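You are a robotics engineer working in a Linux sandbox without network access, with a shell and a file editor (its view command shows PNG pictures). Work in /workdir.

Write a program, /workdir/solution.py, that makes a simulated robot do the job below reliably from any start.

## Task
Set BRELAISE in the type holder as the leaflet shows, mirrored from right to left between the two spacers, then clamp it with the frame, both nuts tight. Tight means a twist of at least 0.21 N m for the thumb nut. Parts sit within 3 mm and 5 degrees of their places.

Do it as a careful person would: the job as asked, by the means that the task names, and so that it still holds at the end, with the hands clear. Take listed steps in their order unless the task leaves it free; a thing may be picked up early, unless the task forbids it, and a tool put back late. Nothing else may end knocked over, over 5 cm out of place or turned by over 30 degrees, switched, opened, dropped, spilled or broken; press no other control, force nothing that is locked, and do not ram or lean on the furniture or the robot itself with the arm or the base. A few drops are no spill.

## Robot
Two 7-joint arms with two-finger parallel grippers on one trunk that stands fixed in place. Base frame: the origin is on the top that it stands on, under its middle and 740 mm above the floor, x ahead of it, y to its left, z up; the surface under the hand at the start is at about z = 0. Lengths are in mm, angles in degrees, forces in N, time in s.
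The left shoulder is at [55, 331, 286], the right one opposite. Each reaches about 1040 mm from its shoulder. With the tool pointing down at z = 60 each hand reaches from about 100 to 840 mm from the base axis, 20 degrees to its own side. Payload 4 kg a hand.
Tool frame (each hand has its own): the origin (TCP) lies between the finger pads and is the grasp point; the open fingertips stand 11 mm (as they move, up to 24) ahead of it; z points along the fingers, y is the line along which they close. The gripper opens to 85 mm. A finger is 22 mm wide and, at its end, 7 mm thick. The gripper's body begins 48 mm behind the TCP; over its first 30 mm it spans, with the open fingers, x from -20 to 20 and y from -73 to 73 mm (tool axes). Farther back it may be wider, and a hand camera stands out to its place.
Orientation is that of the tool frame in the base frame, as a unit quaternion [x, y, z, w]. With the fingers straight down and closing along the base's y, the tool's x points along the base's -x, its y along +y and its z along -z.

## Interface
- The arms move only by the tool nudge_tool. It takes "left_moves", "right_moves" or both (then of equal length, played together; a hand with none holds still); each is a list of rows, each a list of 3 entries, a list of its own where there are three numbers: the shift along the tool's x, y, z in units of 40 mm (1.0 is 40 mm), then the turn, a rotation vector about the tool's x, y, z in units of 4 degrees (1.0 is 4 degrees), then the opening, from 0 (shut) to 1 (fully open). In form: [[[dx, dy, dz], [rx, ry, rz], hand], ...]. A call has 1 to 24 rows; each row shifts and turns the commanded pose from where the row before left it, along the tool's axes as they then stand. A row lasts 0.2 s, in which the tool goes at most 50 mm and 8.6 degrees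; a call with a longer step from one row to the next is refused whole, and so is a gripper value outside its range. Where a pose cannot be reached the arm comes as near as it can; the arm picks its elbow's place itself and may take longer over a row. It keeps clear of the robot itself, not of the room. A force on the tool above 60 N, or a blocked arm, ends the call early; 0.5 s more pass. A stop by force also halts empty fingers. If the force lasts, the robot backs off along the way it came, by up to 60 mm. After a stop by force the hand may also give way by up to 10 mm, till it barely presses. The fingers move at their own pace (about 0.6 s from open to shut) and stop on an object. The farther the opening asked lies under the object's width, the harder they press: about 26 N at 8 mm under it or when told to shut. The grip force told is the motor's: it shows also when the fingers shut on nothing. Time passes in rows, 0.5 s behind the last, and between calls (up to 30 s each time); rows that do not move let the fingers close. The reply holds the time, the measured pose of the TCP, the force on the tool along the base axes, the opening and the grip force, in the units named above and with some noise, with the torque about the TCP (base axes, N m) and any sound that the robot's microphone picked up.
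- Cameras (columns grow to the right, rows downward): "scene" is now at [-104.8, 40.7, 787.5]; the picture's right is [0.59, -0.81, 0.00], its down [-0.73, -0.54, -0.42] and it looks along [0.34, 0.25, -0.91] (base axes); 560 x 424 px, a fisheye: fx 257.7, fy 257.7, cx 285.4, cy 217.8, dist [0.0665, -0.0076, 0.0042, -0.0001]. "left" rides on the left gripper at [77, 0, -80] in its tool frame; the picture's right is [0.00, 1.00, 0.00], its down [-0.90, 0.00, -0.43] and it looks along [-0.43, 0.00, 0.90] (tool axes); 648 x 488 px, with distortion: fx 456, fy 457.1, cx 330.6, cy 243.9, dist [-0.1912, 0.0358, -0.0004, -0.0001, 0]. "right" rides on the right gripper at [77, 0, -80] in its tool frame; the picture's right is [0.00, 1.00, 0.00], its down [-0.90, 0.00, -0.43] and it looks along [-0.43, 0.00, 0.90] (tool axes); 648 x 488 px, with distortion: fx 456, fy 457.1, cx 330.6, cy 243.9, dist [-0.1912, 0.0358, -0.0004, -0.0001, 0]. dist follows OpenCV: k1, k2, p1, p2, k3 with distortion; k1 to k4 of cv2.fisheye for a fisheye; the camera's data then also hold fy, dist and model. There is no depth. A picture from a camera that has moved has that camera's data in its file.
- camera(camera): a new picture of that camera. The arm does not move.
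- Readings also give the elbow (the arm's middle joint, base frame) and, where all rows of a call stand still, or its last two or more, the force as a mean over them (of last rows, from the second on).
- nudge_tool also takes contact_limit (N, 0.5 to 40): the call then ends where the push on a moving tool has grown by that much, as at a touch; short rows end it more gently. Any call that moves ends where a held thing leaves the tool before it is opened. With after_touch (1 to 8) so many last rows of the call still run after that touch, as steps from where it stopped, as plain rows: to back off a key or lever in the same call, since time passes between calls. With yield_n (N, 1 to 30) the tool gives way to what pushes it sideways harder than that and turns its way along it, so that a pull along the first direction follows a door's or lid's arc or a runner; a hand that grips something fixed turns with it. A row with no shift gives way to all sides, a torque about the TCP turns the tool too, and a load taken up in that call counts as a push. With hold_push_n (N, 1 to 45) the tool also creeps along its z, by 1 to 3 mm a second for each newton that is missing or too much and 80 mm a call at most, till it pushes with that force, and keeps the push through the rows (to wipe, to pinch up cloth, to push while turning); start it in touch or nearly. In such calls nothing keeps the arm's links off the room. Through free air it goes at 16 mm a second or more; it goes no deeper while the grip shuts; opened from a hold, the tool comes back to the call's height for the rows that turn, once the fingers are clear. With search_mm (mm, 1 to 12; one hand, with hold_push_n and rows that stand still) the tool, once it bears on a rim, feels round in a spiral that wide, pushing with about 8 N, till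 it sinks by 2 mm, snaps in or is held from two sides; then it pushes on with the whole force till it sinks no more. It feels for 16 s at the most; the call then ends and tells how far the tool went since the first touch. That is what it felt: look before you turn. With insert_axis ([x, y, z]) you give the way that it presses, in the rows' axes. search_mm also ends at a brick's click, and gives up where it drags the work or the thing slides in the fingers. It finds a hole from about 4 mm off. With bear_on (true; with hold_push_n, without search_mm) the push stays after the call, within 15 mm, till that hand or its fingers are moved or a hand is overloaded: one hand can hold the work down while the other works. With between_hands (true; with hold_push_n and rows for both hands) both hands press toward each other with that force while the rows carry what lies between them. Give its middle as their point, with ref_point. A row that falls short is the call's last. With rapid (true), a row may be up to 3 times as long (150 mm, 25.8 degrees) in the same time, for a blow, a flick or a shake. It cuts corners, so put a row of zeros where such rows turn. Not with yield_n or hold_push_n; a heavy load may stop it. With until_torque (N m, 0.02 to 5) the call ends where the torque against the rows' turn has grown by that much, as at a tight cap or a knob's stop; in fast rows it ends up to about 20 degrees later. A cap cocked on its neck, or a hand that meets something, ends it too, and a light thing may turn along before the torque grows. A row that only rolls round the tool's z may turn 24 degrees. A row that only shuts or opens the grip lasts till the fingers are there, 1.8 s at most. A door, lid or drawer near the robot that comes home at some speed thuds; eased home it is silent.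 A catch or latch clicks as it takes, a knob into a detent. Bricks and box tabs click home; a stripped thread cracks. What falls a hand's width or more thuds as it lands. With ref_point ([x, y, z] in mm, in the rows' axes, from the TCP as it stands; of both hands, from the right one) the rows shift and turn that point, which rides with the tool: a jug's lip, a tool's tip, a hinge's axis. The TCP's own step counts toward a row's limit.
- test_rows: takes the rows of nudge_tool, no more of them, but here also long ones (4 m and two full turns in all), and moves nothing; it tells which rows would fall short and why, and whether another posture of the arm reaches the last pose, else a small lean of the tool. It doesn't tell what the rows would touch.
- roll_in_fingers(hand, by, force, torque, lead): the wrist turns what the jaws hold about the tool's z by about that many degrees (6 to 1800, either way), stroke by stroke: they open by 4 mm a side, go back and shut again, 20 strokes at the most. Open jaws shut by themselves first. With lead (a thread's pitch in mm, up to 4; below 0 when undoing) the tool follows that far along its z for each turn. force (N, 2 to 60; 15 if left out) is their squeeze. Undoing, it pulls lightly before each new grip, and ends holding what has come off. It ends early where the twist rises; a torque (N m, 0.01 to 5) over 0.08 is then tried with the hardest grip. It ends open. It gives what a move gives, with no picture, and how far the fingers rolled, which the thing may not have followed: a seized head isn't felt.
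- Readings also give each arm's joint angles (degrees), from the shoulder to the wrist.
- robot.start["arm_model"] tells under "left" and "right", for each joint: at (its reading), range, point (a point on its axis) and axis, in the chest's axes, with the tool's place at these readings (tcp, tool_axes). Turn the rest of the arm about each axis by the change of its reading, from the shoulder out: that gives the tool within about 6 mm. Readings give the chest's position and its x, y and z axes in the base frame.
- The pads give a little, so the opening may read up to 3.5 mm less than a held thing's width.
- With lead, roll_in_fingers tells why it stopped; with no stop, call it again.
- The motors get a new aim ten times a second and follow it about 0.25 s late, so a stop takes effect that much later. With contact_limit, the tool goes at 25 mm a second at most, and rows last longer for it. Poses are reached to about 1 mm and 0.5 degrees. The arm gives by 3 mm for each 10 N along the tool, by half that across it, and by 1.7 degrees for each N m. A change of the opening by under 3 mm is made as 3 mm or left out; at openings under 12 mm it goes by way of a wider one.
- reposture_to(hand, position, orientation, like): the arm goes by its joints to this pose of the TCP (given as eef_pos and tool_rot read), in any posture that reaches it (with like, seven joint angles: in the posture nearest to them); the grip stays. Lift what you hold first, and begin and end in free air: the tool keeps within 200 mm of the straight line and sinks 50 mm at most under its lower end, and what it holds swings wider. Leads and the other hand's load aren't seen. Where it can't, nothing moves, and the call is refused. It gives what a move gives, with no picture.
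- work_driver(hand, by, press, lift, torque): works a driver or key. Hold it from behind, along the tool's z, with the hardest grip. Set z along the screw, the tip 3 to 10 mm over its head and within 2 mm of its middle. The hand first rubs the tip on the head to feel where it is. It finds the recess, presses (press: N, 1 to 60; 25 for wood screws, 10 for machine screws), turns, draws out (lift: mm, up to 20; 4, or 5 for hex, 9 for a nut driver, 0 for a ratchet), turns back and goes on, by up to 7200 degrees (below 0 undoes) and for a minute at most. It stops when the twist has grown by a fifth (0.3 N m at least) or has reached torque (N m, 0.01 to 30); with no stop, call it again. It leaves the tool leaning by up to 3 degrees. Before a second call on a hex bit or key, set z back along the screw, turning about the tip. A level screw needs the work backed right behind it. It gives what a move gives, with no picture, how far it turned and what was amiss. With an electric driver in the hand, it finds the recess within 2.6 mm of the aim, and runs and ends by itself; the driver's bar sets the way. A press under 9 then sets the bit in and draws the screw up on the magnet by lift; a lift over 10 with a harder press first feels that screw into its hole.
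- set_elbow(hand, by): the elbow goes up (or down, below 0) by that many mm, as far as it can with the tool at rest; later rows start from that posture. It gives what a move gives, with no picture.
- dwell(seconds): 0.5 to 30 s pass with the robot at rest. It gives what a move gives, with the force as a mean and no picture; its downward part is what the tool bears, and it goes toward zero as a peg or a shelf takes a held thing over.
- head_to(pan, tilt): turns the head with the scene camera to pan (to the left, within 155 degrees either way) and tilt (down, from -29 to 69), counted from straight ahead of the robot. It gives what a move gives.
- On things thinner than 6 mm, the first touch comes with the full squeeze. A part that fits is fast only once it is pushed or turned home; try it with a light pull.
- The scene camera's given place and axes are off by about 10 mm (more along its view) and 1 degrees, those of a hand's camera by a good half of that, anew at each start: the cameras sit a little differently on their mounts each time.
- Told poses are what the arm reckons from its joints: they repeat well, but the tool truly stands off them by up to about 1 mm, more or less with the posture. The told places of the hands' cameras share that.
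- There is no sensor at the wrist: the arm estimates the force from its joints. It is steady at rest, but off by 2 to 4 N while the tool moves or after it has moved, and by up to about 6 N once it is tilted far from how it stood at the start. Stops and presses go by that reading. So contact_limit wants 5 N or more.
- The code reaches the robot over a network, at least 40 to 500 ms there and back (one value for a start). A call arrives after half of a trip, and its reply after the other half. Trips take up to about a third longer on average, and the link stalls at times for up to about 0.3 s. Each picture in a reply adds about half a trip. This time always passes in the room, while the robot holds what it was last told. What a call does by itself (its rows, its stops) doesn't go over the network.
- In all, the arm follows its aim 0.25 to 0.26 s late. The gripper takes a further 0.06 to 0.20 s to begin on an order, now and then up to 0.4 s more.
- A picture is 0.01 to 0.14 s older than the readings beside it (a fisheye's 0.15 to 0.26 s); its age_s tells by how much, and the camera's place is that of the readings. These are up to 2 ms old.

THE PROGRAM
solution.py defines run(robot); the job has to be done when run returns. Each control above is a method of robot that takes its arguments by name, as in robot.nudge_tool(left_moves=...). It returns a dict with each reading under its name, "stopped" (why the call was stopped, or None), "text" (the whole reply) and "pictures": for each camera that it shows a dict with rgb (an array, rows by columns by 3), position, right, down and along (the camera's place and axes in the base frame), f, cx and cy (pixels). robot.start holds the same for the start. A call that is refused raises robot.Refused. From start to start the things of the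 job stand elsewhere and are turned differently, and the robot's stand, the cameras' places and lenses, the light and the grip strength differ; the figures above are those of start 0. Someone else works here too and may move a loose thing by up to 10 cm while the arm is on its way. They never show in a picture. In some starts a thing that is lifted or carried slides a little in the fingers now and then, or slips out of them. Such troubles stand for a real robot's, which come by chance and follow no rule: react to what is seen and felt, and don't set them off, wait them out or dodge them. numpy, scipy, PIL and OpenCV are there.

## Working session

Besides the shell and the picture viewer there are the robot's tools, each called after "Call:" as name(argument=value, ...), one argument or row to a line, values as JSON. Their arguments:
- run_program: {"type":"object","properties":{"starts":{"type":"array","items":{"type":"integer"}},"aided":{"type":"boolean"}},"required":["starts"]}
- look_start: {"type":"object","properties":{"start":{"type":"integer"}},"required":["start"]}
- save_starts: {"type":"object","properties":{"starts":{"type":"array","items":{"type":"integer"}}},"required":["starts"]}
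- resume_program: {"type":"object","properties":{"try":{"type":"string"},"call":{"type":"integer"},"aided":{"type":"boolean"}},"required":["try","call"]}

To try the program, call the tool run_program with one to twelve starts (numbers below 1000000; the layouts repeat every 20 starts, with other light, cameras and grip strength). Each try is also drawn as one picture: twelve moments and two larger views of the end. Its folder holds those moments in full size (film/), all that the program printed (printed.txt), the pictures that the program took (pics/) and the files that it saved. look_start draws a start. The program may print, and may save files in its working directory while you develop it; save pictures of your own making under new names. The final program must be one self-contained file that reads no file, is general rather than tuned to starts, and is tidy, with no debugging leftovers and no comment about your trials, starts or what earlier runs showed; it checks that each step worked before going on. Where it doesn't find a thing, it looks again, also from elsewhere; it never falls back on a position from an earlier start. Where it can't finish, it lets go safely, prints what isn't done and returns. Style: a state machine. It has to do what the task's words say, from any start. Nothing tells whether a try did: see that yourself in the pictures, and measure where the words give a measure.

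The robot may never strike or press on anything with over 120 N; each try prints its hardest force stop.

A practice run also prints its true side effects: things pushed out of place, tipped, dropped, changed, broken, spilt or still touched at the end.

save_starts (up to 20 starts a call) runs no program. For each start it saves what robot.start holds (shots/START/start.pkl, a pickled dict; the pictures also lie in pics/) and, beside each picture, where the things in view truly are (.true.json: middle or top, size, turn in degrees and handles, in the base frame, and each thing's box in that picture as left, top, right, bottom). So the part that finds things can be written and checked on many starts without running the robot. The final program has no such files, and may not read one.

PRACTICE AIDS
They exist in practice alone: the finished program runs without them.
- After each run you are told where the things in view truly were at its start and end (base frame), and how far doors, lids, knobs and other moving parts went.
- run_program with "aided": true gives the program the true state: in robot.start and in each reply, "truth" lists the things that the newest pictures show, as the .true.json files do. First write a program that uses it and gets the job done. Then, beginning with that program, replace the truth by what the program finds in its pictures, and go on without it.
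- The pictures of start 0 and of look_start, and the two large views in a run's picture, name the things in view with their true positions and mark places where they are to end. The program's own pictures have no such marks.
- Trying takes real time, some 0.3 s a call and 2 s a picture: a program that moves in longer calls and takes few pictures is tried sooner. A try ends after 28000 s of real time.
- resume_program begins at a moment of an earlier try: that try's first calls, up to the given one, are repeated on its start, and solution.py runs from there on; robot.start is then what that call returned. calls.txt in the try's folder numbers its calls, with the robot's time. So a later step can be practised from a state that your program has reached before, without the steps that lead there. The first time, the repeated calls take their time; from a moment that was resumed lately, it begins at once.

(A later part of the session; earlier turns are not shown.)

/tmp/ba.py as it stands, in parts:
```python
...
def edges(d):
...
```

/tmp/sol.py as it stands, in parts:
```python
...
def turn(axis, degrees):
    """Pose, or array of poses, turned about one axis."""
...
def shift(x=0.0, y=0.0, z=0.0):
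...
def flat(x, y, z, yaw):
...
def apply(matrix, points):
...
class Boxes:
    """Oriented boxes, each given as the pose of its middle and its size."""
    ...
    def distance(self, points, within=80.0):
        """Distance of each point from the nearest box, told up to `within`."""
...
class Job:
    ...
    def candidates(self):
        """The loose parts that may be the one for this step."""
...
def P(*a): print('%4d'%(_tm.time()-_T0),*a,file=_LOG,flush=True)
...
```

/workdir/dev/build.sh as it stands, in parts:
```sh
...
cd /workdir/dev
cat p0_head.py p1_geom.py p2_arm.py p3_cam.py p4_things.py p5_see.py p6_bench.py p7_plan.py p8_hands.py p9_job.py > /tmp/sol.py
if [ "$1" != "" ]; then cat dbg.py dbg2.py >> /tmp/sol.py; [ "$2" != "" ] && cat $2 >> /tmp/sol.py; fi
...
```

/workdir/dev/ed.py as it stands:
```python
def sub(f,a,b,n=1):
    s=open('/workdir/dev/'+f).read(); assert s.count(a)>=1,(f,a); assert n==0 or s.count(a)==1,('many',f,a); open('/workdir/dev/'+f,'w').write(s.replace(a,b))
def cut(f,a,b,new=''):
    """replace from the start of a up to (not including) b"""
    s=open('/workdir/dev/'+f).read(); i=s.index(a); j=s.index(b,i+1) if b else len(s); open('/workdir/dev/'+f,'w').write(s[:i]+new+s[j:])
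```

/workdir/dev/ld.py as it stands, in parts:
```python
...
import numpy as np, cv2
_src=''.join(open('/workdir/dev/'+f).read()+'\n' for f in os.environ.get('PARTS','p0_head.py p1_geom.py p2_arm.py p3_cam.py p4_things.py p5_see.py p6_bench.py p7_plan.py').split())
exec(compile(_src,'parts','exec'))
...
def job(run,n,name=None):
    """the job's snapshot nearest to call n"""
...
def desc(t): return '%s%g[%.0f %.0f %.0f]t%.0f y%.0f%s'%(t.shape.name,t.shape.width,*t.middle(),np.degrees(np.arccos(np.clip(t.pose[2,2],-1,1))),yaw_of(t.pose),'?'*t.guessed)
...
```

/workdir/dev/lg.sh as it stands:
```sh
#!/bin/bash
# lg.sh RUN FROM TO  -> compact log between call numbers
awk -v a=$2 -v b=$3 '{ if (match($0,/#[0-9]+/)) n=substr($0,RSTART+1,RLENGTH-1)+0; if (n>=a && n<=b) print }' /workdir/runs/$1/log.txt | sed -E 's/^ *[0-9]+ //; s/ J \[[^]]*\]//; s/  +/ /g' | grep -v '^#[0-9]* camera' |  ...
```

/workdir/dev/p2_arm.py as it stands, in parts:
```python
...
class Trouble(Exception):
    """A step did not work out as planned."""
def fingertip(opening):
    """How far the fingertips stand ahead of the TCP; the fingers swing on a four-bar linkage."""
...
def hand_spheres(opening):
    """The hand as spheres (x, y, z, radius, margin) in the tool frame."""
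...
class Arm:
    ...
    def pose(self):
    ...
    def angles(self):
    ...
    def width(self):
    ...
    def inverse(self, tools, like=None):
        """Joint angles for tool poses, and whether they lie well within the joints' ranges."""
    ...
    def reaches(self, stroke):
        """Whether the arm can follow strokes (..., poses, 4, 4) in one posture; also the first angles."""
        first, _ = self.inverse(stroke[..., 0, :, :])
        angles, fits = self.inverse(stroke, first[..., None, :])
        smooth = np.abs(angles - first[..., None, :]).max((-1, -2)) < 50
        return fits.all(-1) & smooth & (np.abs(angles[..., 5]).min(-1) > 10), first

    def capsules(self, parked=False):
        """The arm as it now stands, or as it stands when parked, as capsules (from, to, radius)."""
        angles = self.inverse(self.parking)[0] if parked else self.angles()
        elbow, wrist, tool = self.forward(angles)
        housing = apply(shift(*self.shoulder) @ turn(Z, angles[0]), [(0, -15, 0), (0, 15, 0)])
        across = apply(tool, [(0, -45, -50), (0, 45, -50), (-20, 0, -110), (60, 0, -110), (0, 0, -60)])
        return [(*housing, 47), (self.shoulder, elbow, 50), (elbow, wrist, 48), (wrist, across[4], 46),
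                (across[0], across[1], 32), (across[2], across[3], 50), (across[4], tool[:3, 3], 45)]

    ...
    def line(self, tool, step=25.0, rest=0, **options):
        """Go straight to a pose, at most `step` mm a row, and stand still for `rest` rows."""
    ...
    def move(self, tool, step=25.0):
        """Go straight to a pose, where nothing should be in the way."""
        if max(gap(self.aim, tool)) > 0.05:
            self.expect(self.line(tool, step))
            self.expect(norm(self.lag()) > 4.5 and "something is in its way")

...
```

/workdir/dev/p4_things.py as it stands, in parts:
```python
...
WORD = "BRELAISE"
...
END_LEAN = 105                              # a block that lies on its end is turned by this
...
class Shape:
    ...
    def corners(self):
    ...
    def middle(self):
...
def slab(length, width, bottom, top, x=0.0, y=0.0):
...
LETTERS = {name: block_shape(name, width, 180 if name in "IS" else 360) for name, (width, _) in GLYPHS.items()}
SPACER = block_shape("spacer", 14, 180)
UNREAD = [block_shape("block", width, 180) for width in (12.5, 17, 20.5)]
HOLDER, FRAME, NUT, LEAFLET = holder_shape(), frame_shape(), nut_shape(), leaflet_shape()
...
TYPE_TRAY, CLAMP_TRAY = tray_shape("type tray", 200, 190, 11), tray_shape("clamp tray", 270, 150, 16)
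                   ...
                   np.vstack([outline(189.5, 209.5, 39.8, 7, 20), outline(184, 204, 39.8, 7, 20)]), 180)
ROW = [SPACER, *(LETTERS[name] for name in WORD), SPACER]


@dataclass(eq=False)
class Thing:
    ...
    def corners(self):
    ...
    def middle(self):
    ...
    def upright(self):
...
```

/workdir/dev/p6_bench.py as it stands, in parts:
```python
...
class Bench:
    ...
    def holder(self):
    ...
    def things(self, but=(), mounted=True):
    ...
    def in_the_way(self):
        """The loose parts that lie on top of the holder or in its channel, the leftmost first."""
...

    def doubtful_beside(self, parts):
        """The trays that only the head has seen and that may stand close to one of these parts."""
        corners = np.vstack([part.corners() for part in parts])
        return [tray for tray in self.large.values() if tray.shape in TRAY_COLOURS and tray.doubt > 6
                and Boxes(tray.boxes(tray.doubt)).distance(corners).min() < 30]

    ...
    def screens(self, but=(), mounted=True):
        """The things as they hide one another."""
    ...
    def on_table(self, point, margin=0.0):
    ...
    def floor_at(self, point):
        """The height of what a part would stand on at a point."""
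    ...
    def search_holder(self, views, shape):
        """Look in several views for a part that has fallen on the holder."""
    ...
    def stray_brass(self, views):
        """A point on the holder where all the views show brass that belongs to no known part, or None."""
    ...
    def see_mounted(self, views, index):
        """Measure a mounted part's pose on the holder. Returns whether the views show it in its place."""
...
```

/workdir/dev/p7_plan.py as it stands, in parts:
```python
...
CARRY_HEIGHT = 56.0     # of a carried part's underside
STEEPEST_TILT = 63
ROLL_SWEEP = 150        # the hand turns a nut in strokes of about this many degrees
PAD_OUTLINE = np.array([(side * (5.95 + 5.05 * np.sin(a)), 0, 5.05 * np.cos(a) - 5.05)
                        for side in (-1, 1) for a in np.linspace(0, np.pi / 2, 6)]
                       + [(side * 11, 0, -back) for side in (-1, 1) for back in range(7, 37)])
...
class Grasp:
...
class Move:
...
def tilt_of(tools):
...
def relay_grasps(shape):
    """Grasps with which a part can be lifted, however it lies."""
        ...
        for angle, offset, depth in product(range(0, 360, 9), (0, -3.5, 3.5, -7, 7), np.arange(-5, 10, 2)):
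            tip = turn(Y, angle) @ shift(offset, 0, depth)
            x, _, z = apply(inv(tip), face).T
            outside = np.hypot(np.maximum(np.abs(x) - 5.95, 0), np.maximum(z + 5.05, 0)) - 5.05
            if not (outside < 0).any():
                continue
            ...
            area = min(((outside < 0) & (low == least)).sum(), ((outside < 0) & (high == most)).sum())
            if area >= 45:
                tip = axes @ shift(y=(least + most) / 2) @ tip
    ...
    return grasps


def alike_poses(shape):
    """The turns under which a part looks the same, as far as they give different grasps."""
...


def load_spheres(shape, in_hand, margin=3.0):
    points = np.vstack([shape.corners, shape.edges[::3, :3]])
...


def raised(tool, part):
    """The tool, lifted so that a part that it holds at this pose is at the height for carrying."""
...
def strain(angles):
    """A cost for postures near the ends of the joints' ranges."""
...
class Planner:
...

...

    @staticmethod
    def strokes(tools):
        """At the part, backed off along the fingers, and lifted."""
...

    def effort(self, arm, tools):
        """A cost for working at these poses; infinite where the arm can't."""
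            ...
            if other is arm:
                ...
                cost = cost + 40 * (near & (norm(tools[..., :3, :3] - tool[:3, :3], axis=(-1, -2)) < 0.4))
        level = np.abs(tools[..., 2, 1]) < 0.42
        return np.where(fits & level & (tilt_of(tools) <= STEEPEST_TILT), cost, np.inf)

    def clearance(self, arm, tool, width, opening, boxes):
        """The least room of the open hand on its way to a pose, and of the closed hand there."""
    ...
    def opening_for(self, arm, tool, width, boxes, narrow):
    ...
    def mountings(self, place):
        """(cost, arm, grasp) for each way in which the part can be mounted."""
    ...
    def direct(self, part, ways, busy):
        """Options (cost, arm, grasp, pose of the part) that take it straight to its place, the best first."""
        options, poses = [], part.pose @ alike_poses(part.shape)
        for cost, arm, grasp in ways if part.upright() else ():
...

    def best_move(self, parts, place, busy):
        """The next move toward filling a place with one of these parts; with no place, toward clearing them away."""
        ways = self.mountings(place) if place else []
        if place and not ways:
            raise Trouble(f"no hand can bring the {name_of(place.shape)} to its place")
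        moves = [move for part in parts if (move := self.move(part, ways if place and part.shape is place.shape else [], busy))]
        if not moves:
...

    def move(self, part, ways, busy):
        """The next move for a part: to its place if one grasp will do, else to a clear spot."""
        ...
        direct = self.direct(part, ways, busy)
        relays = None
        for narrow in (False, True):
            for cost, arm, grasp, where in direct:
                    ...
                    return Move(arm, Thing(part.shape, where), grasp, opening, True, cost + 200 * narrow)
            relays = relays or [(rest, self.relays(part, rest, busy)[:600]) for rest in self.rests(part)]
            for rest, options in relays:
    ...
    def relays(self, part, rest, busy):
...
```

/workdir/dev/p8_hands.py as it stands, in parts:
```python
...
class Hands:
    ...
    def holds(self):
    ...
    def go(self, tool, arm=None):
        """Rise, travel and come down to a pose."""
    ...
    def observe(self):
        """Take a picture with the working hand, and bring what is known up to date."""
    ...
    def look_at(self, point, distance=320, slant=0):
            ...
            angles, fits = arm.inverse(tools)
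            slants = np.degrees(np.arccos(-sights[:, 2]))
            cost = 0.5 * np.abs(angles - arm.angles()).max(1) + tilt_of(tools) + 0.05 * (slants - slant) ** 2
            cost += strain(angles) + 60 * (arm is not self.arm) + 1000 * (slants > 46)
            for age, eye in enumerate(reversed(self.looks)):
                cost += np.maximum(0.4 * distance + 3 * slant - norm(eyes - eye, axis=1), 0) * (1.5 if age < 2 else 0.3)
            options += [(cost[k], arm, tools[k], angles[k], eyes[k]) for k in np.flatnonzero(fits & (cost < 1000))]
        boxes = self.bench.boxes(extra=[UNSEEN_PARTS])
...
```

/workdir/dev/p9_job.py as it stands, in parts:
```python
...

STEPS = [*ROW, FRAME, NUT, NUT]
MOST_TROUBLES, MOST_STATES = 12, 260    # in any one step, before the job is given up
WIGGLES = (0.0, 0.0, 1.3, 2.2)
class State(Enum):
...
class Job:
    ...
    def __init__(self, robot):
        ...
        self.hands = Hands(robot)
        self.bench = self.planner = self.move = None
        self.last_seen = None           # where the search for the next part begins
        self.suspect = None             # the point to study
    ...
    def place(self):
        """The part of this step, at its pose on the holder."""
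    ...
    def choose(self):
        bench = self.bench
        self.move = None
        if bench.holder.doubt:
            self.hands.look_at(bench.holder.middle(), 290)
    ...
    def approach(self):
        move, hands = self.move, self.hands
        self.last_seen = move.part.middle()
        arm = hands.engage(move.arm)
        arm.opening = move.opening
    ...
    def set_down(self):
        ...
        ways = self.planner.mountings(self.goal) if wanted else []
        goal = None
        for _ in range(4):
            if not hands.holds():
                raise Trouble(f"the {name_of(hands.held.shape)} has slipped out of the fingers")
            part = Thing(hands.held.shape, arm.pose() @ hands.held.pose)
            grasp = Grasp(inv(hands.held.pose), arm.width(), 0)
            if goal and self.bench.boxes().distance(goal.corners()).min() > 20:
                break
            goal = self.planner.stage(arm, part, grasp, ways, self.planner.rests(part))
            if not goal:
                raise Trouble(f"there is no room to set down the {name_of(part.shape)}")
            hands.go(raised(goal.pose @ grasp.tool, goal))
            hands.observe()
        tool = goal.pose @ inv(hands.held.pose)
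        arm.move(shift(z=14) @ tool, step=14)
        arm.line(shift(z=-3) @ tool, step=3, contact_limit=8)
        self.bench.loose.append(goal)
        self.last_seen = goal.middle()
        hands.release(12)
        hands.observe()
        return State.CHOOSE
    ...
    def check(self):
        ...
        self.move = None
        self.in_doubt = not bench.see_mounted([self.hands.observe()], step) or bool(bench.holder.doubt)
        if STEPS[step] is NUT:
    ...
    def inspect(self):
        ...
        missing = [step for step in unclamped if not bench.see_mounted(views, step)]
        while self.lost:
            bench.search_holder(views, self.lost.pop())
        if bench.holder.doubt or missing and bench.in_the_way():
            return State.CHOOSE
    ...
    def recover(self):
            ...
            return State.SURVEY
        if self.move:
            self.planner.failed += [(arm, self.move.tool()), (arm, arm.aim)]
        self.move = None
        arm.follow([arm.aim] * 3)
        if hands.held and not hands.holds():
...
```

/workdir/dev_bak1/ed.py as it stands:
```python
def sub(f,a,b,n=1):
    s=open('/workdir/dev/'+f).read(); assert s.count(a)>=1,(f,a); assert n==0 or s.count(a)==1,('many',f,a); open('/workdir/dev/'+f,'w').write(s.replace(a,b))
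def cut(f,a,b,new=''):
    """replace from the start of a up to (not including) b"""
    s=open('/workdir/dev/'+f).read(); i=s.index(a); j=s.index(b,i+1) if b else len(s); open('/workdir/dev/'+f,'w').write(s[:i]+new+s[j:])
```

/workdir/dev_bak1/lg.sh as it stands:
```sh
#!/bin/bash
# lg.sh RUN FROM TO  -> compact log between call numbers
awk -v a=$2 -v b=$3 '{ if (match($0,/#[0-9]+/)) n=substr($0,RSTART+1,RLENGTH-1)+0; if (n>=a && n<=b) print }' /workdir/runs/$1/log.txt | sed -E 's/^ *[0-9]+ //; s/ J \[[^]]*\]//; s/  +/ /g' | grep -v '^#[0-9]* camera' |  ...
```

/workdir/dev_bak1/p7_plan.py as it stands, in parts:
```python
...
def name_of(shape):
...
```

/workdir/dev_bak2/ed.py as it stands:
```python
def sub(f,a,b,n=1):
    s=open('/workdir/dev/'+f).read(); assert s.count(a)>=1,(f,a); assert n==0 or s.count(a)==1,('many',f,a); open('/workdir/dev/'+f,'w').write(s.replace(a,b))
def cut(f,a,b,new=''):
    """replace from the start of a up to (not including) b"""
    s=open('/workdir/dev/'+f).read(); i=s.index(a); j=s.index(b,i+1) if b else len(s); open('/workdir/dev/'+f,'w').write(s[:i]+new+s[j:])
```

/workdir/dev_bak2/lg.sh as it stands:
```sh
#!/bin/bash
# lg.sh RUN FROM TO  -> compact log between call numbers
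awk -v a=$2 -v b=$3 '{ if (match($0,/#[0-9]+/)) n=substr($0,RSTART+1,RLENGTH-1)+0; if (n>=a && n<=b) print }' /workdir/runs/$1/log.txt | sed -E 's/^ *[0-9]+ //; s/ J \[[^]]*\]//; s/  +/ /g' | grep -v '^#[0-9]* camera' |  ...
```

```bash
cd /workdir/dev; cp -r /workdir/dev /workdir/dev_bak3 2>/dev/null; python - <<'E'
from ed import *
# --- planner
cut('p7_plan.py','''            relays = relays or''','''    @staticmethod
    def rests(part):''','''            for rest in rests_for(part):
                for cost, arm, grasp in self.relays(part, rest, boxes, busy):
                    opening = self.opening_for(arm, part.pose @ grasp.tool, grasp.width, boxes, narrow)
                    if opening and self.stage(arm, part, grasp, ways, [rest]):
                        return Move(arm, part, grasp, opening, False, cost + 100 + 200 * narrow)
        return None

''')
sub('p7_plan.py','''        relays = None
''','')
cut('p7_plan.py','''    @staticmethod
    def rests(part):''',None,'''    def relays(self, part, rest, boxes, busy):
        """Options (cost, arm, grasp) that take a part and can set it down in this rest, the best first."""
        ways = [(cost, grasp) for cost, grasp in takings(part, rest)
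                if boxes.distance(apply(part.pose @ grasp.tool, finger_points(grasp.width + 4)), 5).min() > 0]
        options = []
        for arm in self.arms if ways else ():
            efforts = self.effort(arm, part.pose @ [grasp.tool for _, grasp in ways]) + 30 * (arm is not busy)
            options += [(effort + cost, arm, grasp) for effort, (cost, grasp) in zip(efforts, ways) if effort < np.inf]
        return sorted(options, key=first_of)[:300]

    def onward(self, part, ways):
        """Some good ways (cost, arm, grasp) to go on with a part that lies on the bare table."""
        if part.upright():
            return sorted(ways, key=first_of)[:6]
        options = next(filter(None, (takings(part, rest) for rest in rests_for(part))), [])
        return [(cost, arm, grasp) for cost, grasp in options[:12] for arm in self.arms]

    def stage(self, arm, part, grasp, ways, rests):
        """For a part held with this grasp: where to let it go, and the part as it will then lie. Else None."""
        shape, boxes = part.shape, self.bench.boxes(but=[part])
        spots = self.bench.spots(75, [part.middle(), self.bench.holder.middle()], [part])[:14]
        here = arm.inverse(part.pose @ grasp.tool)[0]
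        for rest in rests if spots else ():
            (awkward,), (landing,) = landings(shape, rest, [grasp])
            if awkward == np.inf:
                continue
            places = np.array([flat(x, y, 0, yaw) for x, y, _ in spots for yaw in range(0, 360, 15)])
            tools, settled = places @ landing @ grasp.tool, places @ shape.lying(rest)
            cost = self.effort(arm, tools) + 0.08 * np.abs(arm.inverse(tools)[0] - here).sum(1)
            cost += 1.5 * np.repeat(np.arange(len(spots)), 24)
            onward = [self.effort(other, settled[:, None] @ alike_poses(shape, rest) @ way.tool).min(1) + extra
                      for extra, other, way in self.onward(Thing(shape, shape.lying(rest)), ways)]
            cost += np.min([*onward, np.full(len(cost), 250)], 0)
            for k in np.argsort(cost)[:np.isfinite(cost).sum()]:
                body = apply(settled[k], load_spheres(shape, np.eye(4))[:, :3])
                if (boxes.distance(body).min() > 15 and all(self.bench.on_table(point, 30) for point in body[:32])
                        and self.clearance(arm, tools[k], grasp.width, grasp.width + 12, boxes) > 0):
                    return places[k] @ landing, Thing(shape, settled[k])
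        return None
''')
cut('p7_plan.py','def alike_poses(shape):','def load_spheres','''def alike_poses(shape, where):
    """The turns under which an upright part looks the same, as far as they give different grasps."""
    return turn(Z, np.arange(0, 360, max(shape.period, 15) if where[2, 2] > 0.99 else 360))


def rests_for(part):
    """The rests in which to set a part down, the most useful first."""
    if part.upright() or part.shape in (FRAME, NUT):
        return [np.eye(4)]
    lying = sorted([*turn(X, [END_LEAN, -END_LEAN, 180]), *turn(Y, [90, -90])],
                   key=lambda rest: norm(rest[2, :3] - part.pose[2, :3]))
    return [np.eye(4)] + (lying[1:] if lying[0][2, 2] < -0.9 else []) + lying[:1]


def workable(tools):
    """Whether the hand can work at these poses, with its body and its camera clear of the table."""
    spheres = hand_spheres(50.0)
    spheres = spheres[spheres[:, 2] < -15]
    lowest = (tools[..., 2, :3] @ spheres[:, :3].T - spheres[:, 3] - spheres[:, 4]).min(-1) + tools[..., 2, 3]
    return (lowest > 3) & (tilt_of(tools) <= STEEPEST_TILT)


def pad_heights(where, grasps):
    """The tool poses of grasps on a part at this pose, and the heights of their pads' lowest points."""
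    tools, widths = where @ [grasp.tool for grasp in grasps], np.array([grasp.width for grasp in grasps])
    return tools, apply(tools, PAD_OUTLINE[:12])[..., 2].min(-1) + fingertip(widths) * tools[..., 2, 2]


def landings(shape, rest, grasps):
    """For each grasp a cost, and the part's pose above the origin from which it sinks into this rest.

    A block that is let go leaning a little rights itself, which spares the hand some of its tilt.
    """
    leans = [(np.eye(4), 0)]
    if rest[2, 2] > 0.99 and shape not in (FRAME, NUT):
        leans += [(turn(X, 10 * k), 4 * abs(k)) for k in (-3, -2, -1, 1, 2, 3)]
        leans += [(turn(Y, 7 * k), 6 * abs(k)) for k in (-2, -1, 1, 2)]
    poses = np.array([shape.lying(lean @ rest) for lean, _ in leans])
    tools, heights = pad_heights(poses[:, None], grasps)
    drops = np.maximum(1.1 - heights, 0)
    cost = 0.012 * tilt_of(tools) ** 2 + 6 * drops + [[extra] for _, extra in leans]
    cost[~workable(tools) | (np.abs(tools[..., 2, 1]) > 0.2) | (drops > 3.5)] = np.inf
    poses = poses[cost.argmin(0)]
    poses[:, 2, 3] += drops[cost.argmin(0), range(len(grasps))]
    return cost.min(0), poses


def takings(part, rest):
    """(cost, grasp) for the grasps that fit a part as it lies and can set it down in this rest, the best first."""
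    grasps = relay_grasps(part.shape)
    tools, heights = pad_heights(part.pose, grasps)
    usable = np.flatnonzero(workable(tools) & (heights > 1.1) & (np.abs(tools[:, 2, 1]) < STEEPEST_ROLL))
    if not len(usable):
        return []
    cost = landings(part.shape, rest, [grasps[k] for k in usable])[0]
    cost += 6 * np.maximum(3 - heights[usable], 0) + 0.008 * tilt_of(tools[usable]) ** 2
    return sorted(((c + grasps[k].cost, grasps[k]) for c, k in zip(cost, usable) if c < np.inf), key=first_of)


@lru_cache(None)
def finger_points(opening):
    """Some points of the fingers and their knuckles, for a first test of a grasp."""
    return np.array([(x, side * (opening / 2 + out), fingertip(opening) - back)
                     for side in (-1, 1) for out, back, wide in ((1, 1, 6), (5, 1, 6), (1, 5, 10), (6, 12, 10), (8, 44, 19))
                     for x in (-wide, 0, wide)])


''')
sub('p7_plan.py','part.pose @ alike_poses(part.shape)','part.pose @ alike_poses(part.shape, part.pose)')
sub('p7_plan.py','STEEPEST_TILT = 63\n','STEEPEST_TILT = 63\nSTEEPEST_ROLL = 0.42    # the slope of the line along which the fingers close\n')
sub('p7_plan.py','level = np.abs(tools[..., 2, 1]) < 0.42','level = np.abs(tools[..., 2, 1]) < STEEPEST_ROLL')
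sub('p7_plan.py','if area >= 45:','if area >= 25:')
# --- arm
cut('p2_arm.py','''        first, _ = self.inverse(stroke[..., 0, :, :])''','''    def capsules''','''        angles, fits = self.inverse(stroke)
        smooth = np.ptp(angles, axis=-2).max(-1) < 50
        handy = (np.abs(angles[..., 4]) < 82) & (np.abs(angles[..., 5]) > 10)
        return (fits & handy).all(-1) & smooth, angles[..., 0, :]

''')
# --- job
cut('p9_job.py','''        goal = None
        for _ in range(4):''','''        self.last_seen = goal.middle()''','''        goal = None
        for _ in range(4):
            if not hands.holds():
                raise Trouble(f"the {name_of(hands.held.shape)} has slipped out of the fingers")
            if goal and self.bench.boxes().distance(goal.corners()).min() > 10:
                break
            part = Thing(hands.held.shape, arm.pose() @ hands.held.pose)
            grasp = Grasp(inv(hands.held.pose), arm.width(), 0)
            plan = self.planner.stage(arm, part, grasp, ways, rests_for(part))
            if not plan:
                raise Trouble(f"there is no room to set down the {name_of(part.shape)}")
            landing, goal = plan
            self.trying = [(arm, landing @ grasp.tool)]
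            hands.go(raised(landing @ grasp.tool, Thing(part.shape, landing)))
            hands.observe()
        tool = landing @ inv(hands.held.pose)
        arm.move(shift(z=14) @ tool, step=14)
        arm.line(shift(z=-3) @ tool, step=3, contact_limit=8)
        self.bench.loose.append(goal)
''')
sub('p9_job.py','''        self.last_seen = None           # where''','''        self.trying = []                # the arm and the tool's pose that the present step aims at
        self.last_seen = None           # where''')
sub('p9_job.py','''        bench = self.bench
        self.move = None
        if bench.holder.doubt:''','''        bench = self.bench
        self.trying = []
        if bench.holder.doubt:''')
sub('p9_job.py','''        self.last_seen = move.part.middle()
''','''        self.last_seen, self.trying = move.part.middle(), [(move.arm, move.tool())]
''')
sub('p9_job.py','''        self.move = None
        self.in_doubt = not bench.see_mounted([self.hands.observe()], step) or''','''        self.in_doubt = not bench.see_mounted([self.hands.observe()], step) or''')
sub('p9_job.py','''        if self.move:
            self.planner.failed += [(arm, self.move.tool()), (arm, arm.aim)]
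        self.move = None
''','''        self.planner.failed += [*self.trying, (arm, arm.aim)]
        self.trying = []
''')
sub('p9_job.py','''        while self.lost:
            bench.search_holder(views, self.lost.pop())
''','''        lost, self.lost = set(self.lost), []
        for shape in lost & {SPACER, NUT}:
            bench.search_holder(views, shape)
        self.suspect = bench.stray_brass(views) if lost - {SPACER, NUT} else None
        if self.suspect is not None:
            return State.STUDY
''')
# --- hands
sub('p8_hands.py','np.arccos(-sights[:, 2])','np.arccos(np.clip(-sights[:, 2], -1, 1))')
sub('p8_hands.py','''            cost += strain(angles) + 60 * (arm is not self.arm) + 1000 * (slants > 46)
            for age, eye in enumerate(reversed(self.looks)):''','''            cost += strain(angles) + 60 * (arm is not self.arm)
            for age, eye in enumerate(self.looks[:-9:-1]):''')
sub('p8_hands.py','np.flatnonzero(fits & (cost < 1000))','np.flatnonzero(fits & (slants < 46))')
E
ls /workdir/runs | sed 's/_start.*//' | sort | uniq -c; ls /workdir/runs/017_start1/*.st | sed 's/.*\///' | tr '\n' ' ' | cut -c1-900; ls -d /workdir/runs/01[4567]*
```

```text
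      1 002
      1 003
      1 004
      1 005
      1 006
      1 007
      2 008
      9 009
      9 010
      1 012
      1 013
      1 014
      4 015
      8 016
     10 017
s0000_survey.st s0010_choose.st s0019_choose.st s0019_search.st s0021_choose.st s0021_study.st s0027_approach.st s0027_choose.st s0029_grasp.st s0033_set_block.st s0044_check.st s0045_approach.st s0045_choose.st s0047_grasp.st s0051_set_block.st s0053_recover.st s0055_choose.st s0055_inspect.st s0061_approach.st s0061_choose.st s0073_grasp.st s0077_set_down.st s0082_recover.st s0087_set_down.st s0092_recover.st s0097_set_down.st s0102_recover.st s0107_set_down.st s0112_recover.st s0117_set_down.st s0122_recover.st s0127_set_down.st s0128_recover.st s0130_choose.st s0130_inspect.st s0136_choose.st s0136_study.st s0143_approach.st s0143_choose.st s0146_grasp.st s0150_set_down.st s0152_recover.st s0156_set_down.st s0158_recover.st s0162_set_down.st s0164_recover.st s0168_set_down.st s0176_approach.st s0176_choose.st s0180_grasp.st s0184_set_down.st s0191_choose.st s0191_search.st s0193_choo
/workdir/runs/014_start3
/workdir/runs/015_start13
/workdir/runs/015_start15
/workdir/runs/015_start3
/workdir/runs/015_start5
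/workdir/runs/016_start0
/workdir/runs/016_start13
/workdir/runs/016_start15
/workdir/runs/016_start17
/workdir/runs/016_start4
/workdir/runs/016_start5
/workdir/runs/016_start8
/workdir/runs/016_start9
/workdir/runs/017_start0
/workdir/runs/017_start1
/workdir/runs/017_start10
/workdir/runs/017_start11
/workdir/runs/017_start12
/workdir/runs/017_start17
/workdir/runs/017_start2
/workdir/runs/017_start6
/workdir/runs/017_start7
/workdir/runs/017_start9
```

```bash
cd /workdir/dev; cat > t_plan.py <<'E'
import os,sys,time
os.environ['PARTS']='p0_head.py p1_geom.py p2_arm.py p3_cam.py p4_things.py p5_see.py p6_bench.py p7_plan.py p8_hands.py p9_job.py'
from ld import *
import ld
RESTS={'side':turn(Y,90),'end':turn(X,105),'down':turn(X,180),'up':np.eye(4)}
def case(seed,kinds=None,what='block'):
    rng=np.random.default_rng(seed)
    fs=sorted(glob.glob('/workdir/runs/01[567]_*/s*_grasp.st'))
    while True:
        f=fs[rng.integers(len(fs))]; run=f.split('/')[-2]; n=int(f.split('/')[-1][1:5])
        try: j=job(run,n,'grasp')
        except Exception as e: continue
        if j.move.mounts and ((j.move.part.shape in ROW) if what=='block' else j.move.part.shape.name==what) and all(t.doubt<6 for t in j.bench.large.values() if t.shape is TYPE_TRAY): break
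    b=j.bench; p=j.move.part; b.loose.remove(p); j.planner.failed=[]
    kind=rng.choice(kinds or ['side','side','end','end','down','up'])
    shape=p.shape
    if kind!='up' and shape.name in LETTERS: shape=min(UNREAD,key=lambda u:abs(u.width-shape.width))
    for _ in range(500):
        xy=p.middle()[:2]+rng.normal(0,18,2)
        if rng.random()<.25: xy+=(b.holder.middle()[:2]-xy)*rng.random()
        z=b.floor_at((*xy,0))
        t=Thing(shape,flat(*xy,z,rng.uniform(0,360))@shape.lying(RESTS[kind]@turn(Z,180*rng.integers(2))))
        pts=apply(shift(z=.6)@t.pose,t.shape.edges[:,:3])
        if b.screens().distance(pts).min()>0.3: break
    b.loose.append(t)
    return j,t,kind,p.shape,run,n
def solve(j,t,true,verbose=False):
    b=j.bench; log=[]
    for k in range(6):
        t0=time.time()
        try: m=j.planner.best_move([t],j.goal,j.hands.arm)
        except Trouble as e: return False,log+[str(e)[:20]+' %.0fs'%(time.time()-t0)]
        if m.mounts: return True,log+['M t%.0f c%.0f %.0fs'%(tilt_of(m.tool()),m.cost,time.time()-t0)]
        b.loose.remove(t); j.hands.arm=m.arm
        ways=j.planner.mountings(j.goal) if t.shape is j.place.shape else []
        up=Thing(t.shape,shift(z=40)@t.pose)
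        plan=j.planner.stage(m.arm,up,m.grasp,ways,rests_for(up))
        if not plan: return False,log+['no stage']
        landing,t=plan
        log.append('%s w%.0f a%.0f o%.0f t%.0f>%.0f lean%.0f z%.1f ->%.0f c%.0f %.0fs'%(m.arm.name[0],m.grasp.width,m.grasp.cost,m.opening-m.grasp.width,tilt_of(m.tool()),tilt_of(landing@m.grasp.tool),np.degrees(np.arccos(np.clip(landing[2,2],-1,1))),apply(landing,t.shape.corners)[:,2].min(),np.degrees(np.arccos(np.clip(t.pose[2,2],-1,1))),m.cost,time.time()-t0))
        if t.upright(): t=Thing(true,t.pose)
        b.loose.append(t)
    return False,log+['loop']
if __name__=='__main__':
    a,z=map(int,sys.argv[1:3]); ok=0; moves=[]
    for seed in range(a,z):
        j,t,kind,true,run,n=case(seed)
        d=desc(t); r,log=solve(j,t,true); ok+=r; moves.append(len(log))
        if not r or len(log)>3 or '-v' in sys.argv: print(seed,run[2:],n,kind,true.name,d,r,' | '.join(log),flush=True)
    print('ok',ok,'of',z-a,np.bincount(moves))
E
time python t_plan.py 0 14 -v
```

```text
0 7_start10 135 side R block20.5[393 -79 10]t90 y85 True l w30 a26 o13 t27>49 lean14 z0.0 ->0 c189 1s | M t0 c0 0s
1 7_start10 135 down R block20.5[387 -104 12]t180 y-28 True l w21 a12 o13 t27>48 lean105 z0.0 ->105 c161 0s | l w21 a13 o13 t24>51 lean30 z-0.0 ->0 c177 0s | M t0 c0 0s
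2 7_start17 306 side L block17[261 -27 9]t90 y19 True l w30 a31 o13 t27>49 lean14 z0.0 ->0 c197 1s | M t0 c0 0s
3 7_start17 53 side spacer spacer14[234 60 11]t90 y-149 True l w30 a66 o13 t18>58 lean14 z2.5 ->0 c247 1s | M t0 c0 0s
4 7_start7 190 up I I12[264 220 16]t0 y-164 True M t0 c8 0s
5 7_start11 598 down A block20.5[262 346 16]t180 y-158 True r w21 a12 o13 t27>48 lean105 z0.0 ->105 c161 0s | r w21 a12 o13 t15>60 lean30 z-0.0 ->0 c178 0s | M t0 c0 0s
6 7_start10 190 end L block17[187 158 18]t105 y-61 True l w17 a13 o9 t24>51 lean30 z-0.0 ->0 c183 0s | M t0 c0 0s
7 7_start12 82 up B B18[294 390 16]t0 y134 True l w18 a20 o13 t9>9 lean0 z0.0 ->0 c130 1s | M t0 c30 0s
8 7_start0 42 side spacer spacer14[201 482 11]t90 y152 True l w30 a86 o13 t45>31 lean14 z-0.0 ->0 c259 0s | M t0 c30 0s
9 7_start2 142 up E E17[271 28 16]t0 y-30 True M t0 c0 0s
10 6_start4 228 side I block12.5[226 209 10]t90 y49 True r w30 a47 o9 t18>58 lean14 z3.4 ->0 c233 1s | M t0 c15 0s
11 6_start0 82 side spacer spacer14[365 303 7]t90 y91 True r w30 a30 o13 t18>58 lean14 z-0.0 ->0 c207 0s | M t0 c3 0s
12 6_start4 89 up E E17[314 79 16]t0 y-97 True M t0 c2 0s
13 7_start2 108 down B block17[361 -109 12]t180 y103 True l w17 a12 o13 t27>48 lean105 z0.0 ->105 c161 0s | l w17 a13 o13 t24>51 lean30 z-0.0 ->0 c177 0s | M t0 c0 0s
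ok 14 of 14 [0 3 8 3]
real	0m8.264s
user	0m9.614s
sys	0m0.291s
```

```bash
cd /workdir/dev; python - <<'E'
from ed import *
sub('p7_plan.py','(turn(X, 10 * k), 4 * abs(k))','(turn(X, 10 * k), 10 * abs(k))')
sub('p7_plan.py','(turn(Y, 7 * k), 6 * abs(k))','(turn(Y, 7 * k), 8 * abs(k))')
sub('p7_plan.py','cost = 0.012 * tilt_of(tools) ** 2 + 6 * drops','cost = tilt_of(tools) * (0.6 + 0.008 * tilt_of(tools)) + 6 * drops')
E
export OMP_NUM_THREADS=1 OPENBLAS_NUM_THREADS=1; (python t_plan.py 0 200 > /tmp/o1 &  python t_plan.py 200 400 > /tmp/o2; wait); cat /tmp/o1 /tmp/o2 | cut -c1-260
```

```text
16 5_start3 289 end spacer spacer14[218 96 40]t105 y56 False no hand can bring th 0s
41 7_start9 57 down B block17[333 167 16]t180 y-54 False l w17 a12 o13 t36>39 lean105 z0.0 ->105 c180 0s | l w17 a12 o13 t3>3 lean105 z0.0 ->105 c115 1s | l w17 a12 o13 t3>3 lean105 z0.0 ->105 c115 1s | l w17 a12 o13 t3>3 lean105 z0.0 ->105 c115 1s | l w17 a12
55 7_start9 138 down L block17[248 13 12]t180 y91 False l w17 a12 o9 t36>39 lean105 z0.0 ->105 c180 0s | l w17 a17 o13 t3>3 lean105 z0.0 ->105 c121 1s | l w17 a17 o13 t3>3 lean105 z0.0 ->105 c121 1s | l w17 a17 o13 t3>3 lean105 z0.0 ->105 c121 1s | l w17 a17 o
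119 6_start8 176 down I block12.5[154 71 12]t180 y-8 False l w13 a6 o13 t36>39 lean105 z0.0 ->105 c204 0s | l w13 a9 o13 t3>3 lean105 z0.0 ->105 c113 1s | l w13 a9 o13 t3>3 lean105 z0.0 ->105 c113 1s | l w13 a9 o13 t3>3 lean105 z0.0 ->105 c113 1s | l w13 a9 o1
144 6_start9 125 down B block17[334 124 16]t180 y5 False l w17 a12 o13 t36>39 lean105 z0.0 ->105 c179 0s | l w17 a12 o13 t12>12 lean105 z0.0 ->105 c129 1s | l w17 a12 o13 t12>12 lean105 z0.0 ->105 c129 1s | l w17 a12 o13 t12>12 lean105 z0.0 ->105 c129 1s | l w
ok 195 of 200 [  0  35 112  49   0   0   0   4]
203 6_start9 201 down B block17[341 -58 12]t180 y130 False l w17 a12 o13 t36>39 lean105 z0.0 ->105 c179 0s | l w17 a12 o13 t3>3 lean105 z0.0 ->105 c115 1s | l w17 a12 o13 t3>3 lean105 z0.0 ->105 c115 1s | l w17 a12 o13 t3>3 lean105 z0.0 ->105 c115 1s | l w17 a
226 7_start2 331 down spacer spacer14[391 -131 10]t180 y40 False l w14 a7 o13 t18>57 lean105 z0.0 ->105 c180 0s | l w14 a14 o13 t3>3 lean105 z0.0 ->105 c117 1s | l w14 a14 o13 t3>3 lean105 z0.0 ->105 c117 1s | l w14 a14 o13 t3>3 lean105 z0.0 ->105 c117 1s | l 
271 7_start9 305 down I block12.5[282 17 12]t180 y4 False l w13 a6 o13 t27>48 lean105 z0.0 ->105 c175 0s | l w13 a5 o13 t3>3 lean105 z0.0 ->105 c109 1s | l w13 a5 o13 t3>3 lean105 z0.0 ->105 c109 1s | l w13 a5 o13 t3>3 lean105 z0.0 ->105 c109 1s | l w13 a5 o13
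334 5_start15 62 end B block17[333 232 18]t105 y124 False no hand can take the 0s
ok 196 of 200 [  0  32 108  57   0   0   0   3]
```

```bash
cd /workdir/dev; python - <<'E'
from t_plan import *
for seed in (41,119,226):
    j,t,kind,true,run,n=case(seed); r,log=solve(j,t,true); t=j.bench.loose[-1]; P=j.planner; b=j.bench
    print(seed,desc(t),'holder',desc(b.holder))
    boxes=b.boxes(but=[t])
    tk=takings(t,np.eye(4)); op=P.relays(t,np.eye(4),boxes,j.hands.arm); print(len(tk),len(op))
    for c,arm,g in op[:300:60]:
        tool=t.pose@g.tool
        print('  ',arm.name,'%.0f'%c,tilt_of(tool).round(),arm.inverse(tool)[0].round(),P.clearance(arm,tool,g.width,g.width+9,boxes),P.clearance(arm,tool,g.width,g.width+9,Boxes([slab(1,1,-2,-1)])))
j,t,kind,true,run,n=case(334); print(desc(t),[desc(x) for x in j.bench.things() if norm(x.middle()-t.middle())<120])
j,t,kind,true,run,n=case(16); print(desc(t),j.step,desc(j.bench.holder))
E
```

```text
41 block17[380 -40 14]t105 y15 holder holder0[272 -137 22]t0 y-87
224 245
   left 114 33.0 [-56.  66.  -0.  56.  10.  89.  16.] -25.624981392253318 4.152595426031945
   left 134 24.0 [-55.  59.  -0.  67.   8.  77.  17.] -25.090058423108843 13.662070732124484
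   right 152 15.0 [ 32.  39.   0. 115.  35.  26.  75.] -6.623070231593147 6.183513798937583
   right 166 15.0 [ 32.  37.   0. 115.  33.  27.  77.] -5.736464188229849 16.748638719686962
   right 212 24.0 [  23.   39.    0.  118.   54.   30. -130.] -2.955711813399027 12.238492481359266
119 block12.5[340 -120 14]t105 y30 holder holder0[168 -84 22]t0 y92
299 276
   left 106 24.0 [-58.  66.  -0.  52.   1.  87.   1.] -42.15461509330618 4.562603525657612
   left 124 15.0 [-58.  58.  -0.  65.   0.  72.   1.] -36.90356850333677 14.06908954016011
   right 142 33.0 [  9.  43.   0. 121.  51.  41.  23.] -44.77359385217744 7.769211001860513
   right 150 33.0 [  7.  43.   0. 120.  49.  42.  24.] -58.20751367671659 10.437206813657031
   right 164 24.0 [  14.   38.    0.  123.   44.   34. -146.] -27.827041379296457 12.274479851318176
226 spacer14[400 -200 14]t105 y30 holder holder0[230 -182 22]t0 y-88
298 211
   right 133 33.0 [ -3.  46.  -0. 110.  37.  50.  26.] -47.447771963685625 4.333959411731965
   right 143 42.0 [ -7.  51.  -0. 106.  38.  59.  22.] -63.06385617636565 11.547987958443642
   right 152 24.0 [  1.  41.   0. 114.  32.  43.  34.] -44.39962580877557 14.477809745659396
   right 165 42.0 [  -8.   51.   -0.  105.   38.   59. -158.] -63.91952364766681 10.692320487142453
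block17[333 232 18]t105 y124 ['type tray0[290 236 6]t0 y90', 'E17[351 167 16]t0 y-90', 'E17[351 213 15]t0 y-90', 'L16[346 297 15]t0 y-69', 'T20[229 258 15]t0 y-90', 'I12[290 304 16]t0 y90', 'P18[290 212 15]t0 y-89', 'R19[290 166 15]t0 y-89', 'block17[333 232 18]t105 y124']
spacer14[218 96 40]t105 y56 9 holder0[235 25 22]t0 y-90
```

```bash
cd /workdir/dev; python - <<'E'
from ed import *
cut('p7_plan.py','def workable(tools):','def pad_heights','''def workable(tools, boxes=None):
    """Whether the hand can work at these poses, with its body, camera and wrist clear of the table and the boxes."""
    spheres = np.vstack([hand_spheres(50.0), [(0, 0, -back, 44, 8) for back in (170, 220)]])
    spheres = spheres[spheres[:, 3] > 9.5]
    points = apply(tools, spheres[:, :3])
    free = points[..., 2]
    if boxes:
        free = np.minimum(free, boxes.distance(points.reshape(-1, 3), 60).reshape(free.shape))
    return ((free - spheres[:, 3] - spheres[:, 4]).min(-1) > 1) & (tilt_of(tools) <= STEEPEST_TILT)


''')
sub('p7_plan.py','''            efforts = self.effort(arm, part.pose @ [grasp.tool for _, grasp in ways]) + 30 * (arm is not busy)
''','''            tools = part.pose @ [grasp.tool for _, grasp in ways]
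            efforts = np.where(workable(tools, boxes), self.effort(arm, tools), np.inf) + 30 * (arm is not busy)
''')
cut('p7_plan.py','    def onward(self','    def stage(','''    def onward(self, shape, poses, ways, boxes):
        """For each of these poses of one rest on the bare table, a cost for taking the part on from there."""
        part, costs = Thing(shape, poses[0]), [np.full(len(poses), 250.0)]
        if part.upright():
            for cost, arm, grasp in sorted(ways, key=first_of)[:6]:
                costs.append(cost + self.effort(arm, poses[:, None] @ alike_poses(shape) @ grasp.tool).min(1))
        else:
            for cost, grasp in next(filter(None, (takings(part, rest) for rest in rests_for(part))), [])[:8]:
                efforts = np.min([self.effort(arm, poses @ grasp.tool) for arm in self.arms], 0)
                costs.append(np.where(workable(poses @ grasp.tool, boxes), cost / 4 + efforts, np.inf))
        return np.min(costs, 0)

''')
cut('p7_plan.py','''            cost += 1.5 * np.repeat''','''            for k in np.argsort(cost)[:np.is''','''            cost += 1.5 * np.repeat(np.arange(len(spots)), 24) + self.onward(shape, settled, ways, boxes)
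''')
cut('p7_plan.py','def alike_poses(shape, where):','def rests_for','''def alike_poses(shape):
    """The turns under which a part looks the same, as far as they give different grasps."""
    return turn(Z, np.arange(0, 360, max(shape.period, 15)))


''')
sub('p7_plan.py','alike_poses(part.shape, part.pose)','alike_poses(part.shape)')
cut('p7_plan.py','''        moves = [move for part in parts''','''    def move(self''','''        moves = [self.move(part, ways if place and part.shape is place.shape else [], busy) for part in parts]
        if not any(moves):
            moves = [self.move(other, [], busy) for other in self.bench.beside(parts[0]) if other.shape in STEPS]
        if not any(moves):
            raise Trouble(f"no hand can take the {name_of(parts[0].shape)} where it lies")
        return min(filter(None, moves), key=lambda move: move.cost)

''')
sub('p7_plan.py','''        """The next move toward filling a place with one of these parts; with no place, toward clearing them away."""''','''        """The next move toward filling a place with one of these parts; with no place, toward clearing them away.

        Where they are hemmed in, a neighbour that the job needs anyway is moved first.
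        """''')
sub('p6_bench.py','''    def doubtful_beside(''','''    def beside(self, part):
        """The other loose parts that lie close to this one."""
        near = Boxes(part.boxes())
        return [other for other in self.loose
                if other is not part and near.distance(apply(other.pose, other.shape.edges[:, :3])).min() < 14]

    def doubtful_beside(''')
sub('p9_job.py','STEPS = [*ROW, FRAME, NUT, NUT]\n','')
sub('p4_things.py','''ROW = [SPACER, *(LETTERS[name] for name in WORD), SPACER]
''','''ROW = [SPACER, *(LETTERS[name] for name in WORD), SPACER]
STEPS = [*ROW, FRAME, NUT, NUT]
''')
sub('t_plan.py','''        b.loose.remove(t); j.hands.arm=m.arm
''','''        j.hands.arm=m.arm
        if m.part is not t and not m.mounts and m.part in b.loose:
            b.loose.remove(m.part); b.loose.append(j.planner.stage(m.arm,m.part,m.grasp,[],rests_for(m.part))[1]); log.append('NB'); continue
        b.loose.remove(t)
''')
sub('t_plan.py',"try: m=j.planner.best_move([t],j.goal,j.hands.arm)","try: m=j.planner.best_move([t],None if b.in_the_way() else j.goal,j.hands.arm)")
E
export OMP_NUM_THREADS=1 OPENBLAS_NUM_THREADS=1; time (python t_plan.py 0 300 > /tmp/o1 &  python t_plan.py 300 600 > /tmp/o2; wait); cat /tmp/o1 /tmp/o2 | cut -c1-260
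```

```text
ok 300 of 300 [  0  50 171  79]
432 7_start11 209 side E block17[245 294 13]t90 y-93 True NB | r w23 a10 o13 t0>0 lean90 z0.0 ->90 c110 1s | r w30 a31 o13 t27>49 lean14 z0.0 ->0 c221 0s | M t0 c0 0s
530 6_start8 192 end S block17[180 303 14]t105 y133 False no hand can take the 1s
ok 299 of 300 [  0  41 170  88   1]
real	2m17.595s
user	4m20.516s
sys	0m3.652s
```

```bash
cd /workdir/runs; for r in 017_start*; do echo "--- $r"; awk '/== /{st=$3; n=$6} /!!/{ $1=""; sub(/!! (Trouble )?/,""); sub(/the (left|right) hand was stopped: /,"stop:"); sub(/has slipped out of the fingers/,"slip"); printf "%s%s:%s; ", substr(st,1,5), n, substr($0,2,34)}' $r/log.txt | sed -E 's/[A-Z_]+@[0-9]+:INJECT drop; [A-Z_]+(@[0-9]+):stop:injected drop/INJ\1/g; s/letter //g; s/ is in its way//g' | cut -c1-900; echo; done
```

```text
--- 017_start0
INJ@46; GRASP@178:the fingers missed the R; GRASP@186:the fingers missed the R; INJ@308; INJ@326; INJ@387; SET_D@422:stop:out of reach; SET_D@428:stop:out of reach; 

--- 017_start1
INJ@51; SET_D@77:stop:out of reach; SET_D@87:stop:out of reach; SET_D@97:stop:out of reach; SET_D@107:stop:out of reach; SET_D@117:stop:out of reach; SET_D@127:stop:stopped (right hand): the hel; SET_D@150:stop:out of reach; SET_D@156:stop:out of reach; SET_D@162:stop:out of reach; SET_D@222:stop:out of reach; SET_D@232:stop:out of reach; SET_D@242:the block slip; 

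--- 017_start10
INJ@73; INJ@110; INJ@159; INJ@194; GRASP@303:stop:stopped in row 5 (left hand):; GRASP@608:stop:stopped in row 4 (left hand):; APPRO@982:stop:something; GRASP@989:stop:something; 

--- 017_start11
INJ@81; INJ@97; INJ@117; INJ@196; INJ@213; GRASP@249:the fingers met something beside t; GRASP@277:the fingers met something beside t; SEARC@397:no clear way for the right hand; SEARC@457:no clear way for the left hand; SEARC@485:no clear way for the left hand; INJ@656; CHOOS@683:no hand can take the I wher; CHOOS@685:no hand can take the I wher; CHOOS@687:no hand can take the I wher; CHOOS@689:no hand can take the I wher; CHOOS@691:no hand can take the I wher; CHOOS@693:no hand can take the I wher; CHOOS@695:no hand can take the I wher; CHOOS@697:no hand can take the I wher; CHOOS@699:no hand can take the I wher; CHOOS@701:no hand can take the I wher; CHOOS@703:no hand can take the I wher; CHOOS@705:no hand can take the I wher; 

--- 017_start12
INJ@86; 

--- 017_start17
INJ@73; INJ@103; INJ@204; INJ@349; INJ@377; GRASP@427:stop:stopped in row 5 (left hand):; INJ@462; CHOOS@484:no hand can take the I wher; CHOOS@486:no hand can take the I wher; CHOOS@488:no hand can take the I wher; CHOOS@490:no hand can take the I wher; CHOOS@492:no hand can take the I wher; CHOOS@494:no hand can take the I wher; CHOOS@496:no hand can take the I wher; CHOOS@498:no hand can take the I wher; CHOOS@500:no hand can take the I wher; CHOOS@502:no hand can take the I wher; 

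--- 017_start2
INJ@61; INJ@146; INJ@215; INJ@264; INJ@304; INJ@377; LAY_F@407:the frame doesn't go down; SET_D@447:there is no room to set down the f; SET_D@449:there is no room to set down the f; SET_D@451:there is no room to set down the f; SET_D@453:there is no room to set down the f; SET_D@455:there is no room to set down the f; SET_D@457:there is no room to set down the f; SET_D@459:there is no room to set down the f; SET_D@461:there is no room to set down the f; SET_D@463:there is no room to set down the f; SET_D@465:there is no room to set down the f; SET_D@467:there is no room to set down the f; SET_D@469:there is no room to set down the f; 

--- 017_start6
INJ@75; GRASP@134:stop:stopped in row 5 (left hand):; INJ@153; STUDY@551:no camera gets a look there; STUDY@556:no camera gets a look there; INJ@632; SET_B@650:stop:something; SET_B@673:stop:something; SET_B@692:stop:something; INJ@713; INSPE@717:no camera gets a look there; INSPE@719:no camera gets a look there; INSPE@721:no camera gets a look there; INSPE@723:no camera gets a look there; INSPE@725:no camera gets a look there; INSPE@727:no camera gets a look there; INSPE@729:no camera gets a look there; INSPE@731:no camera gets a look there; 

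--- 017_start7
INJ@121; INJ@194; INJ@246; CHOOS@265:no hand can take the I wher; CHOOS@267:no hand can take the I wher; CHOOS@269:no hand can take the I wher; CHOOS@271:no hand can take the I wher; CHOOS@273:no hand can take the I wher; CHOOS@275:no hand can take the I wher; CHOOS@277:no hand can take the I wher; CHOOS@279:no hand can take the I wher; CHOOS@281:no hand can take the I wher; CHOOS@283:no hand can take the I wher; CHOOS@285:no hand can take the I wher; CHOOS@287:no hand can take the I wher; 

--- 017_start9
INJ@61; INJ@142; GRASP@253:stop:stopped in row 5 (left hand):; GRASP@350:stop:stopped in row 5 (right hand); GRASP@405:the fingers missed the L; INJ@432; CHOOS@455:no hand can take the frame where i; CHOOS@457:no hand can take the frame where i; CHOOS@459:no hand can take the frame where i; CHOOS@461:no hand can take the frame where i; CHOOS@463:no hand can take the frame where i; CHOOS@465:no hand can take the frame where i; CHOOS@467:no hand can take the frame where i; CHOOS@469:no hand can take the frame where i; CHOOS@471:no hand can take the frame where i; CHOOS@473:no hand can take the frame where i; CHOOS@475:no hand can take the frame where i; 
```

```bash
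cd /workdir/dev; python - <<'E'
from t_plan import *
for run,n in (('017_start11',683),('017_start17',484),('017_start7',265),('017_start9',455)):
    j=job(run,n,'choose'); j.planner.failed=[]; c=j.candidates(); print(run,[desc(t) for t in c],[desc(t) for t in j.bench.in_the_way()], tru(run,n-1))
    t=c[0]; print('  ',solve(j,t,j.place.shape))
E
./lg.sh 017_start10 300 306 230;  ./lg.sh 017_start9 250 256 230 | grep STOP; ./lg.sh 017_start9 350 356 230 | grep STOP
```

```text
017_start11 [] ['I12[185 49 19]t0 y87', 'L16[207 34 37]t0 y-93', 'A21[184 31 19]t0 y-96'] [('letter s ', [204.0, 73.0, 32.0], 19)]
#300 t719 nudge l 4 [398.6, -80.2, 81.1] F [0.2, -0.1, -0.7] w 35.1 
 holder [ 232.29 -159.22] -90.78 d [ 0. 0. -0.] loose (b)TASPb?s?n?(s)?(b) h12
== CHOOSE step 4 @301
 move left block [399.66 -80.1 8.5 ] yaw -0 mounts False tilt 0 open 36 cost 110
== APPROACH step 4 @301
#302 t721 nudge l 1 [399.6, -80.5, 84.2] F [0.1, -0.3, -0.9] w 35.1 
 holder [ 232.29 -159.22] -90.78 d [ 0. 0. -0.] loose (b)TASPb?s?n?(s)?(b) h12
== GRASP step 4 @303
#304 t724 nudge l 2 [399.9, -80.8, 60.4] F [0.1, -0.4, 1.5] w 35.1 
#305 t726 nudge l 7 {'contact_limit': 10} [399.9, -80.9, 28.4] F [-1.7, 0.0, 0.6] w 35.1 
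#306 t727 nudge l 1 [399.6, -80.7, 29.0] F [-0.3, -1.2, 0.6] w 23.3 
#354 t875 nudge r 5 [274.1, 201.8, 89.7] F [1.3, 1.3, -1.8] w 0.0 STOP stopped in row 5 (right hand): the held thing left the tool; the commanded pose is now the measured one ['stopped in row 5 (right hand): the held thing left thTraceback (most recent call last):
  File "<stdin>", line 4, in <module>
IndexError: list index out of range
```

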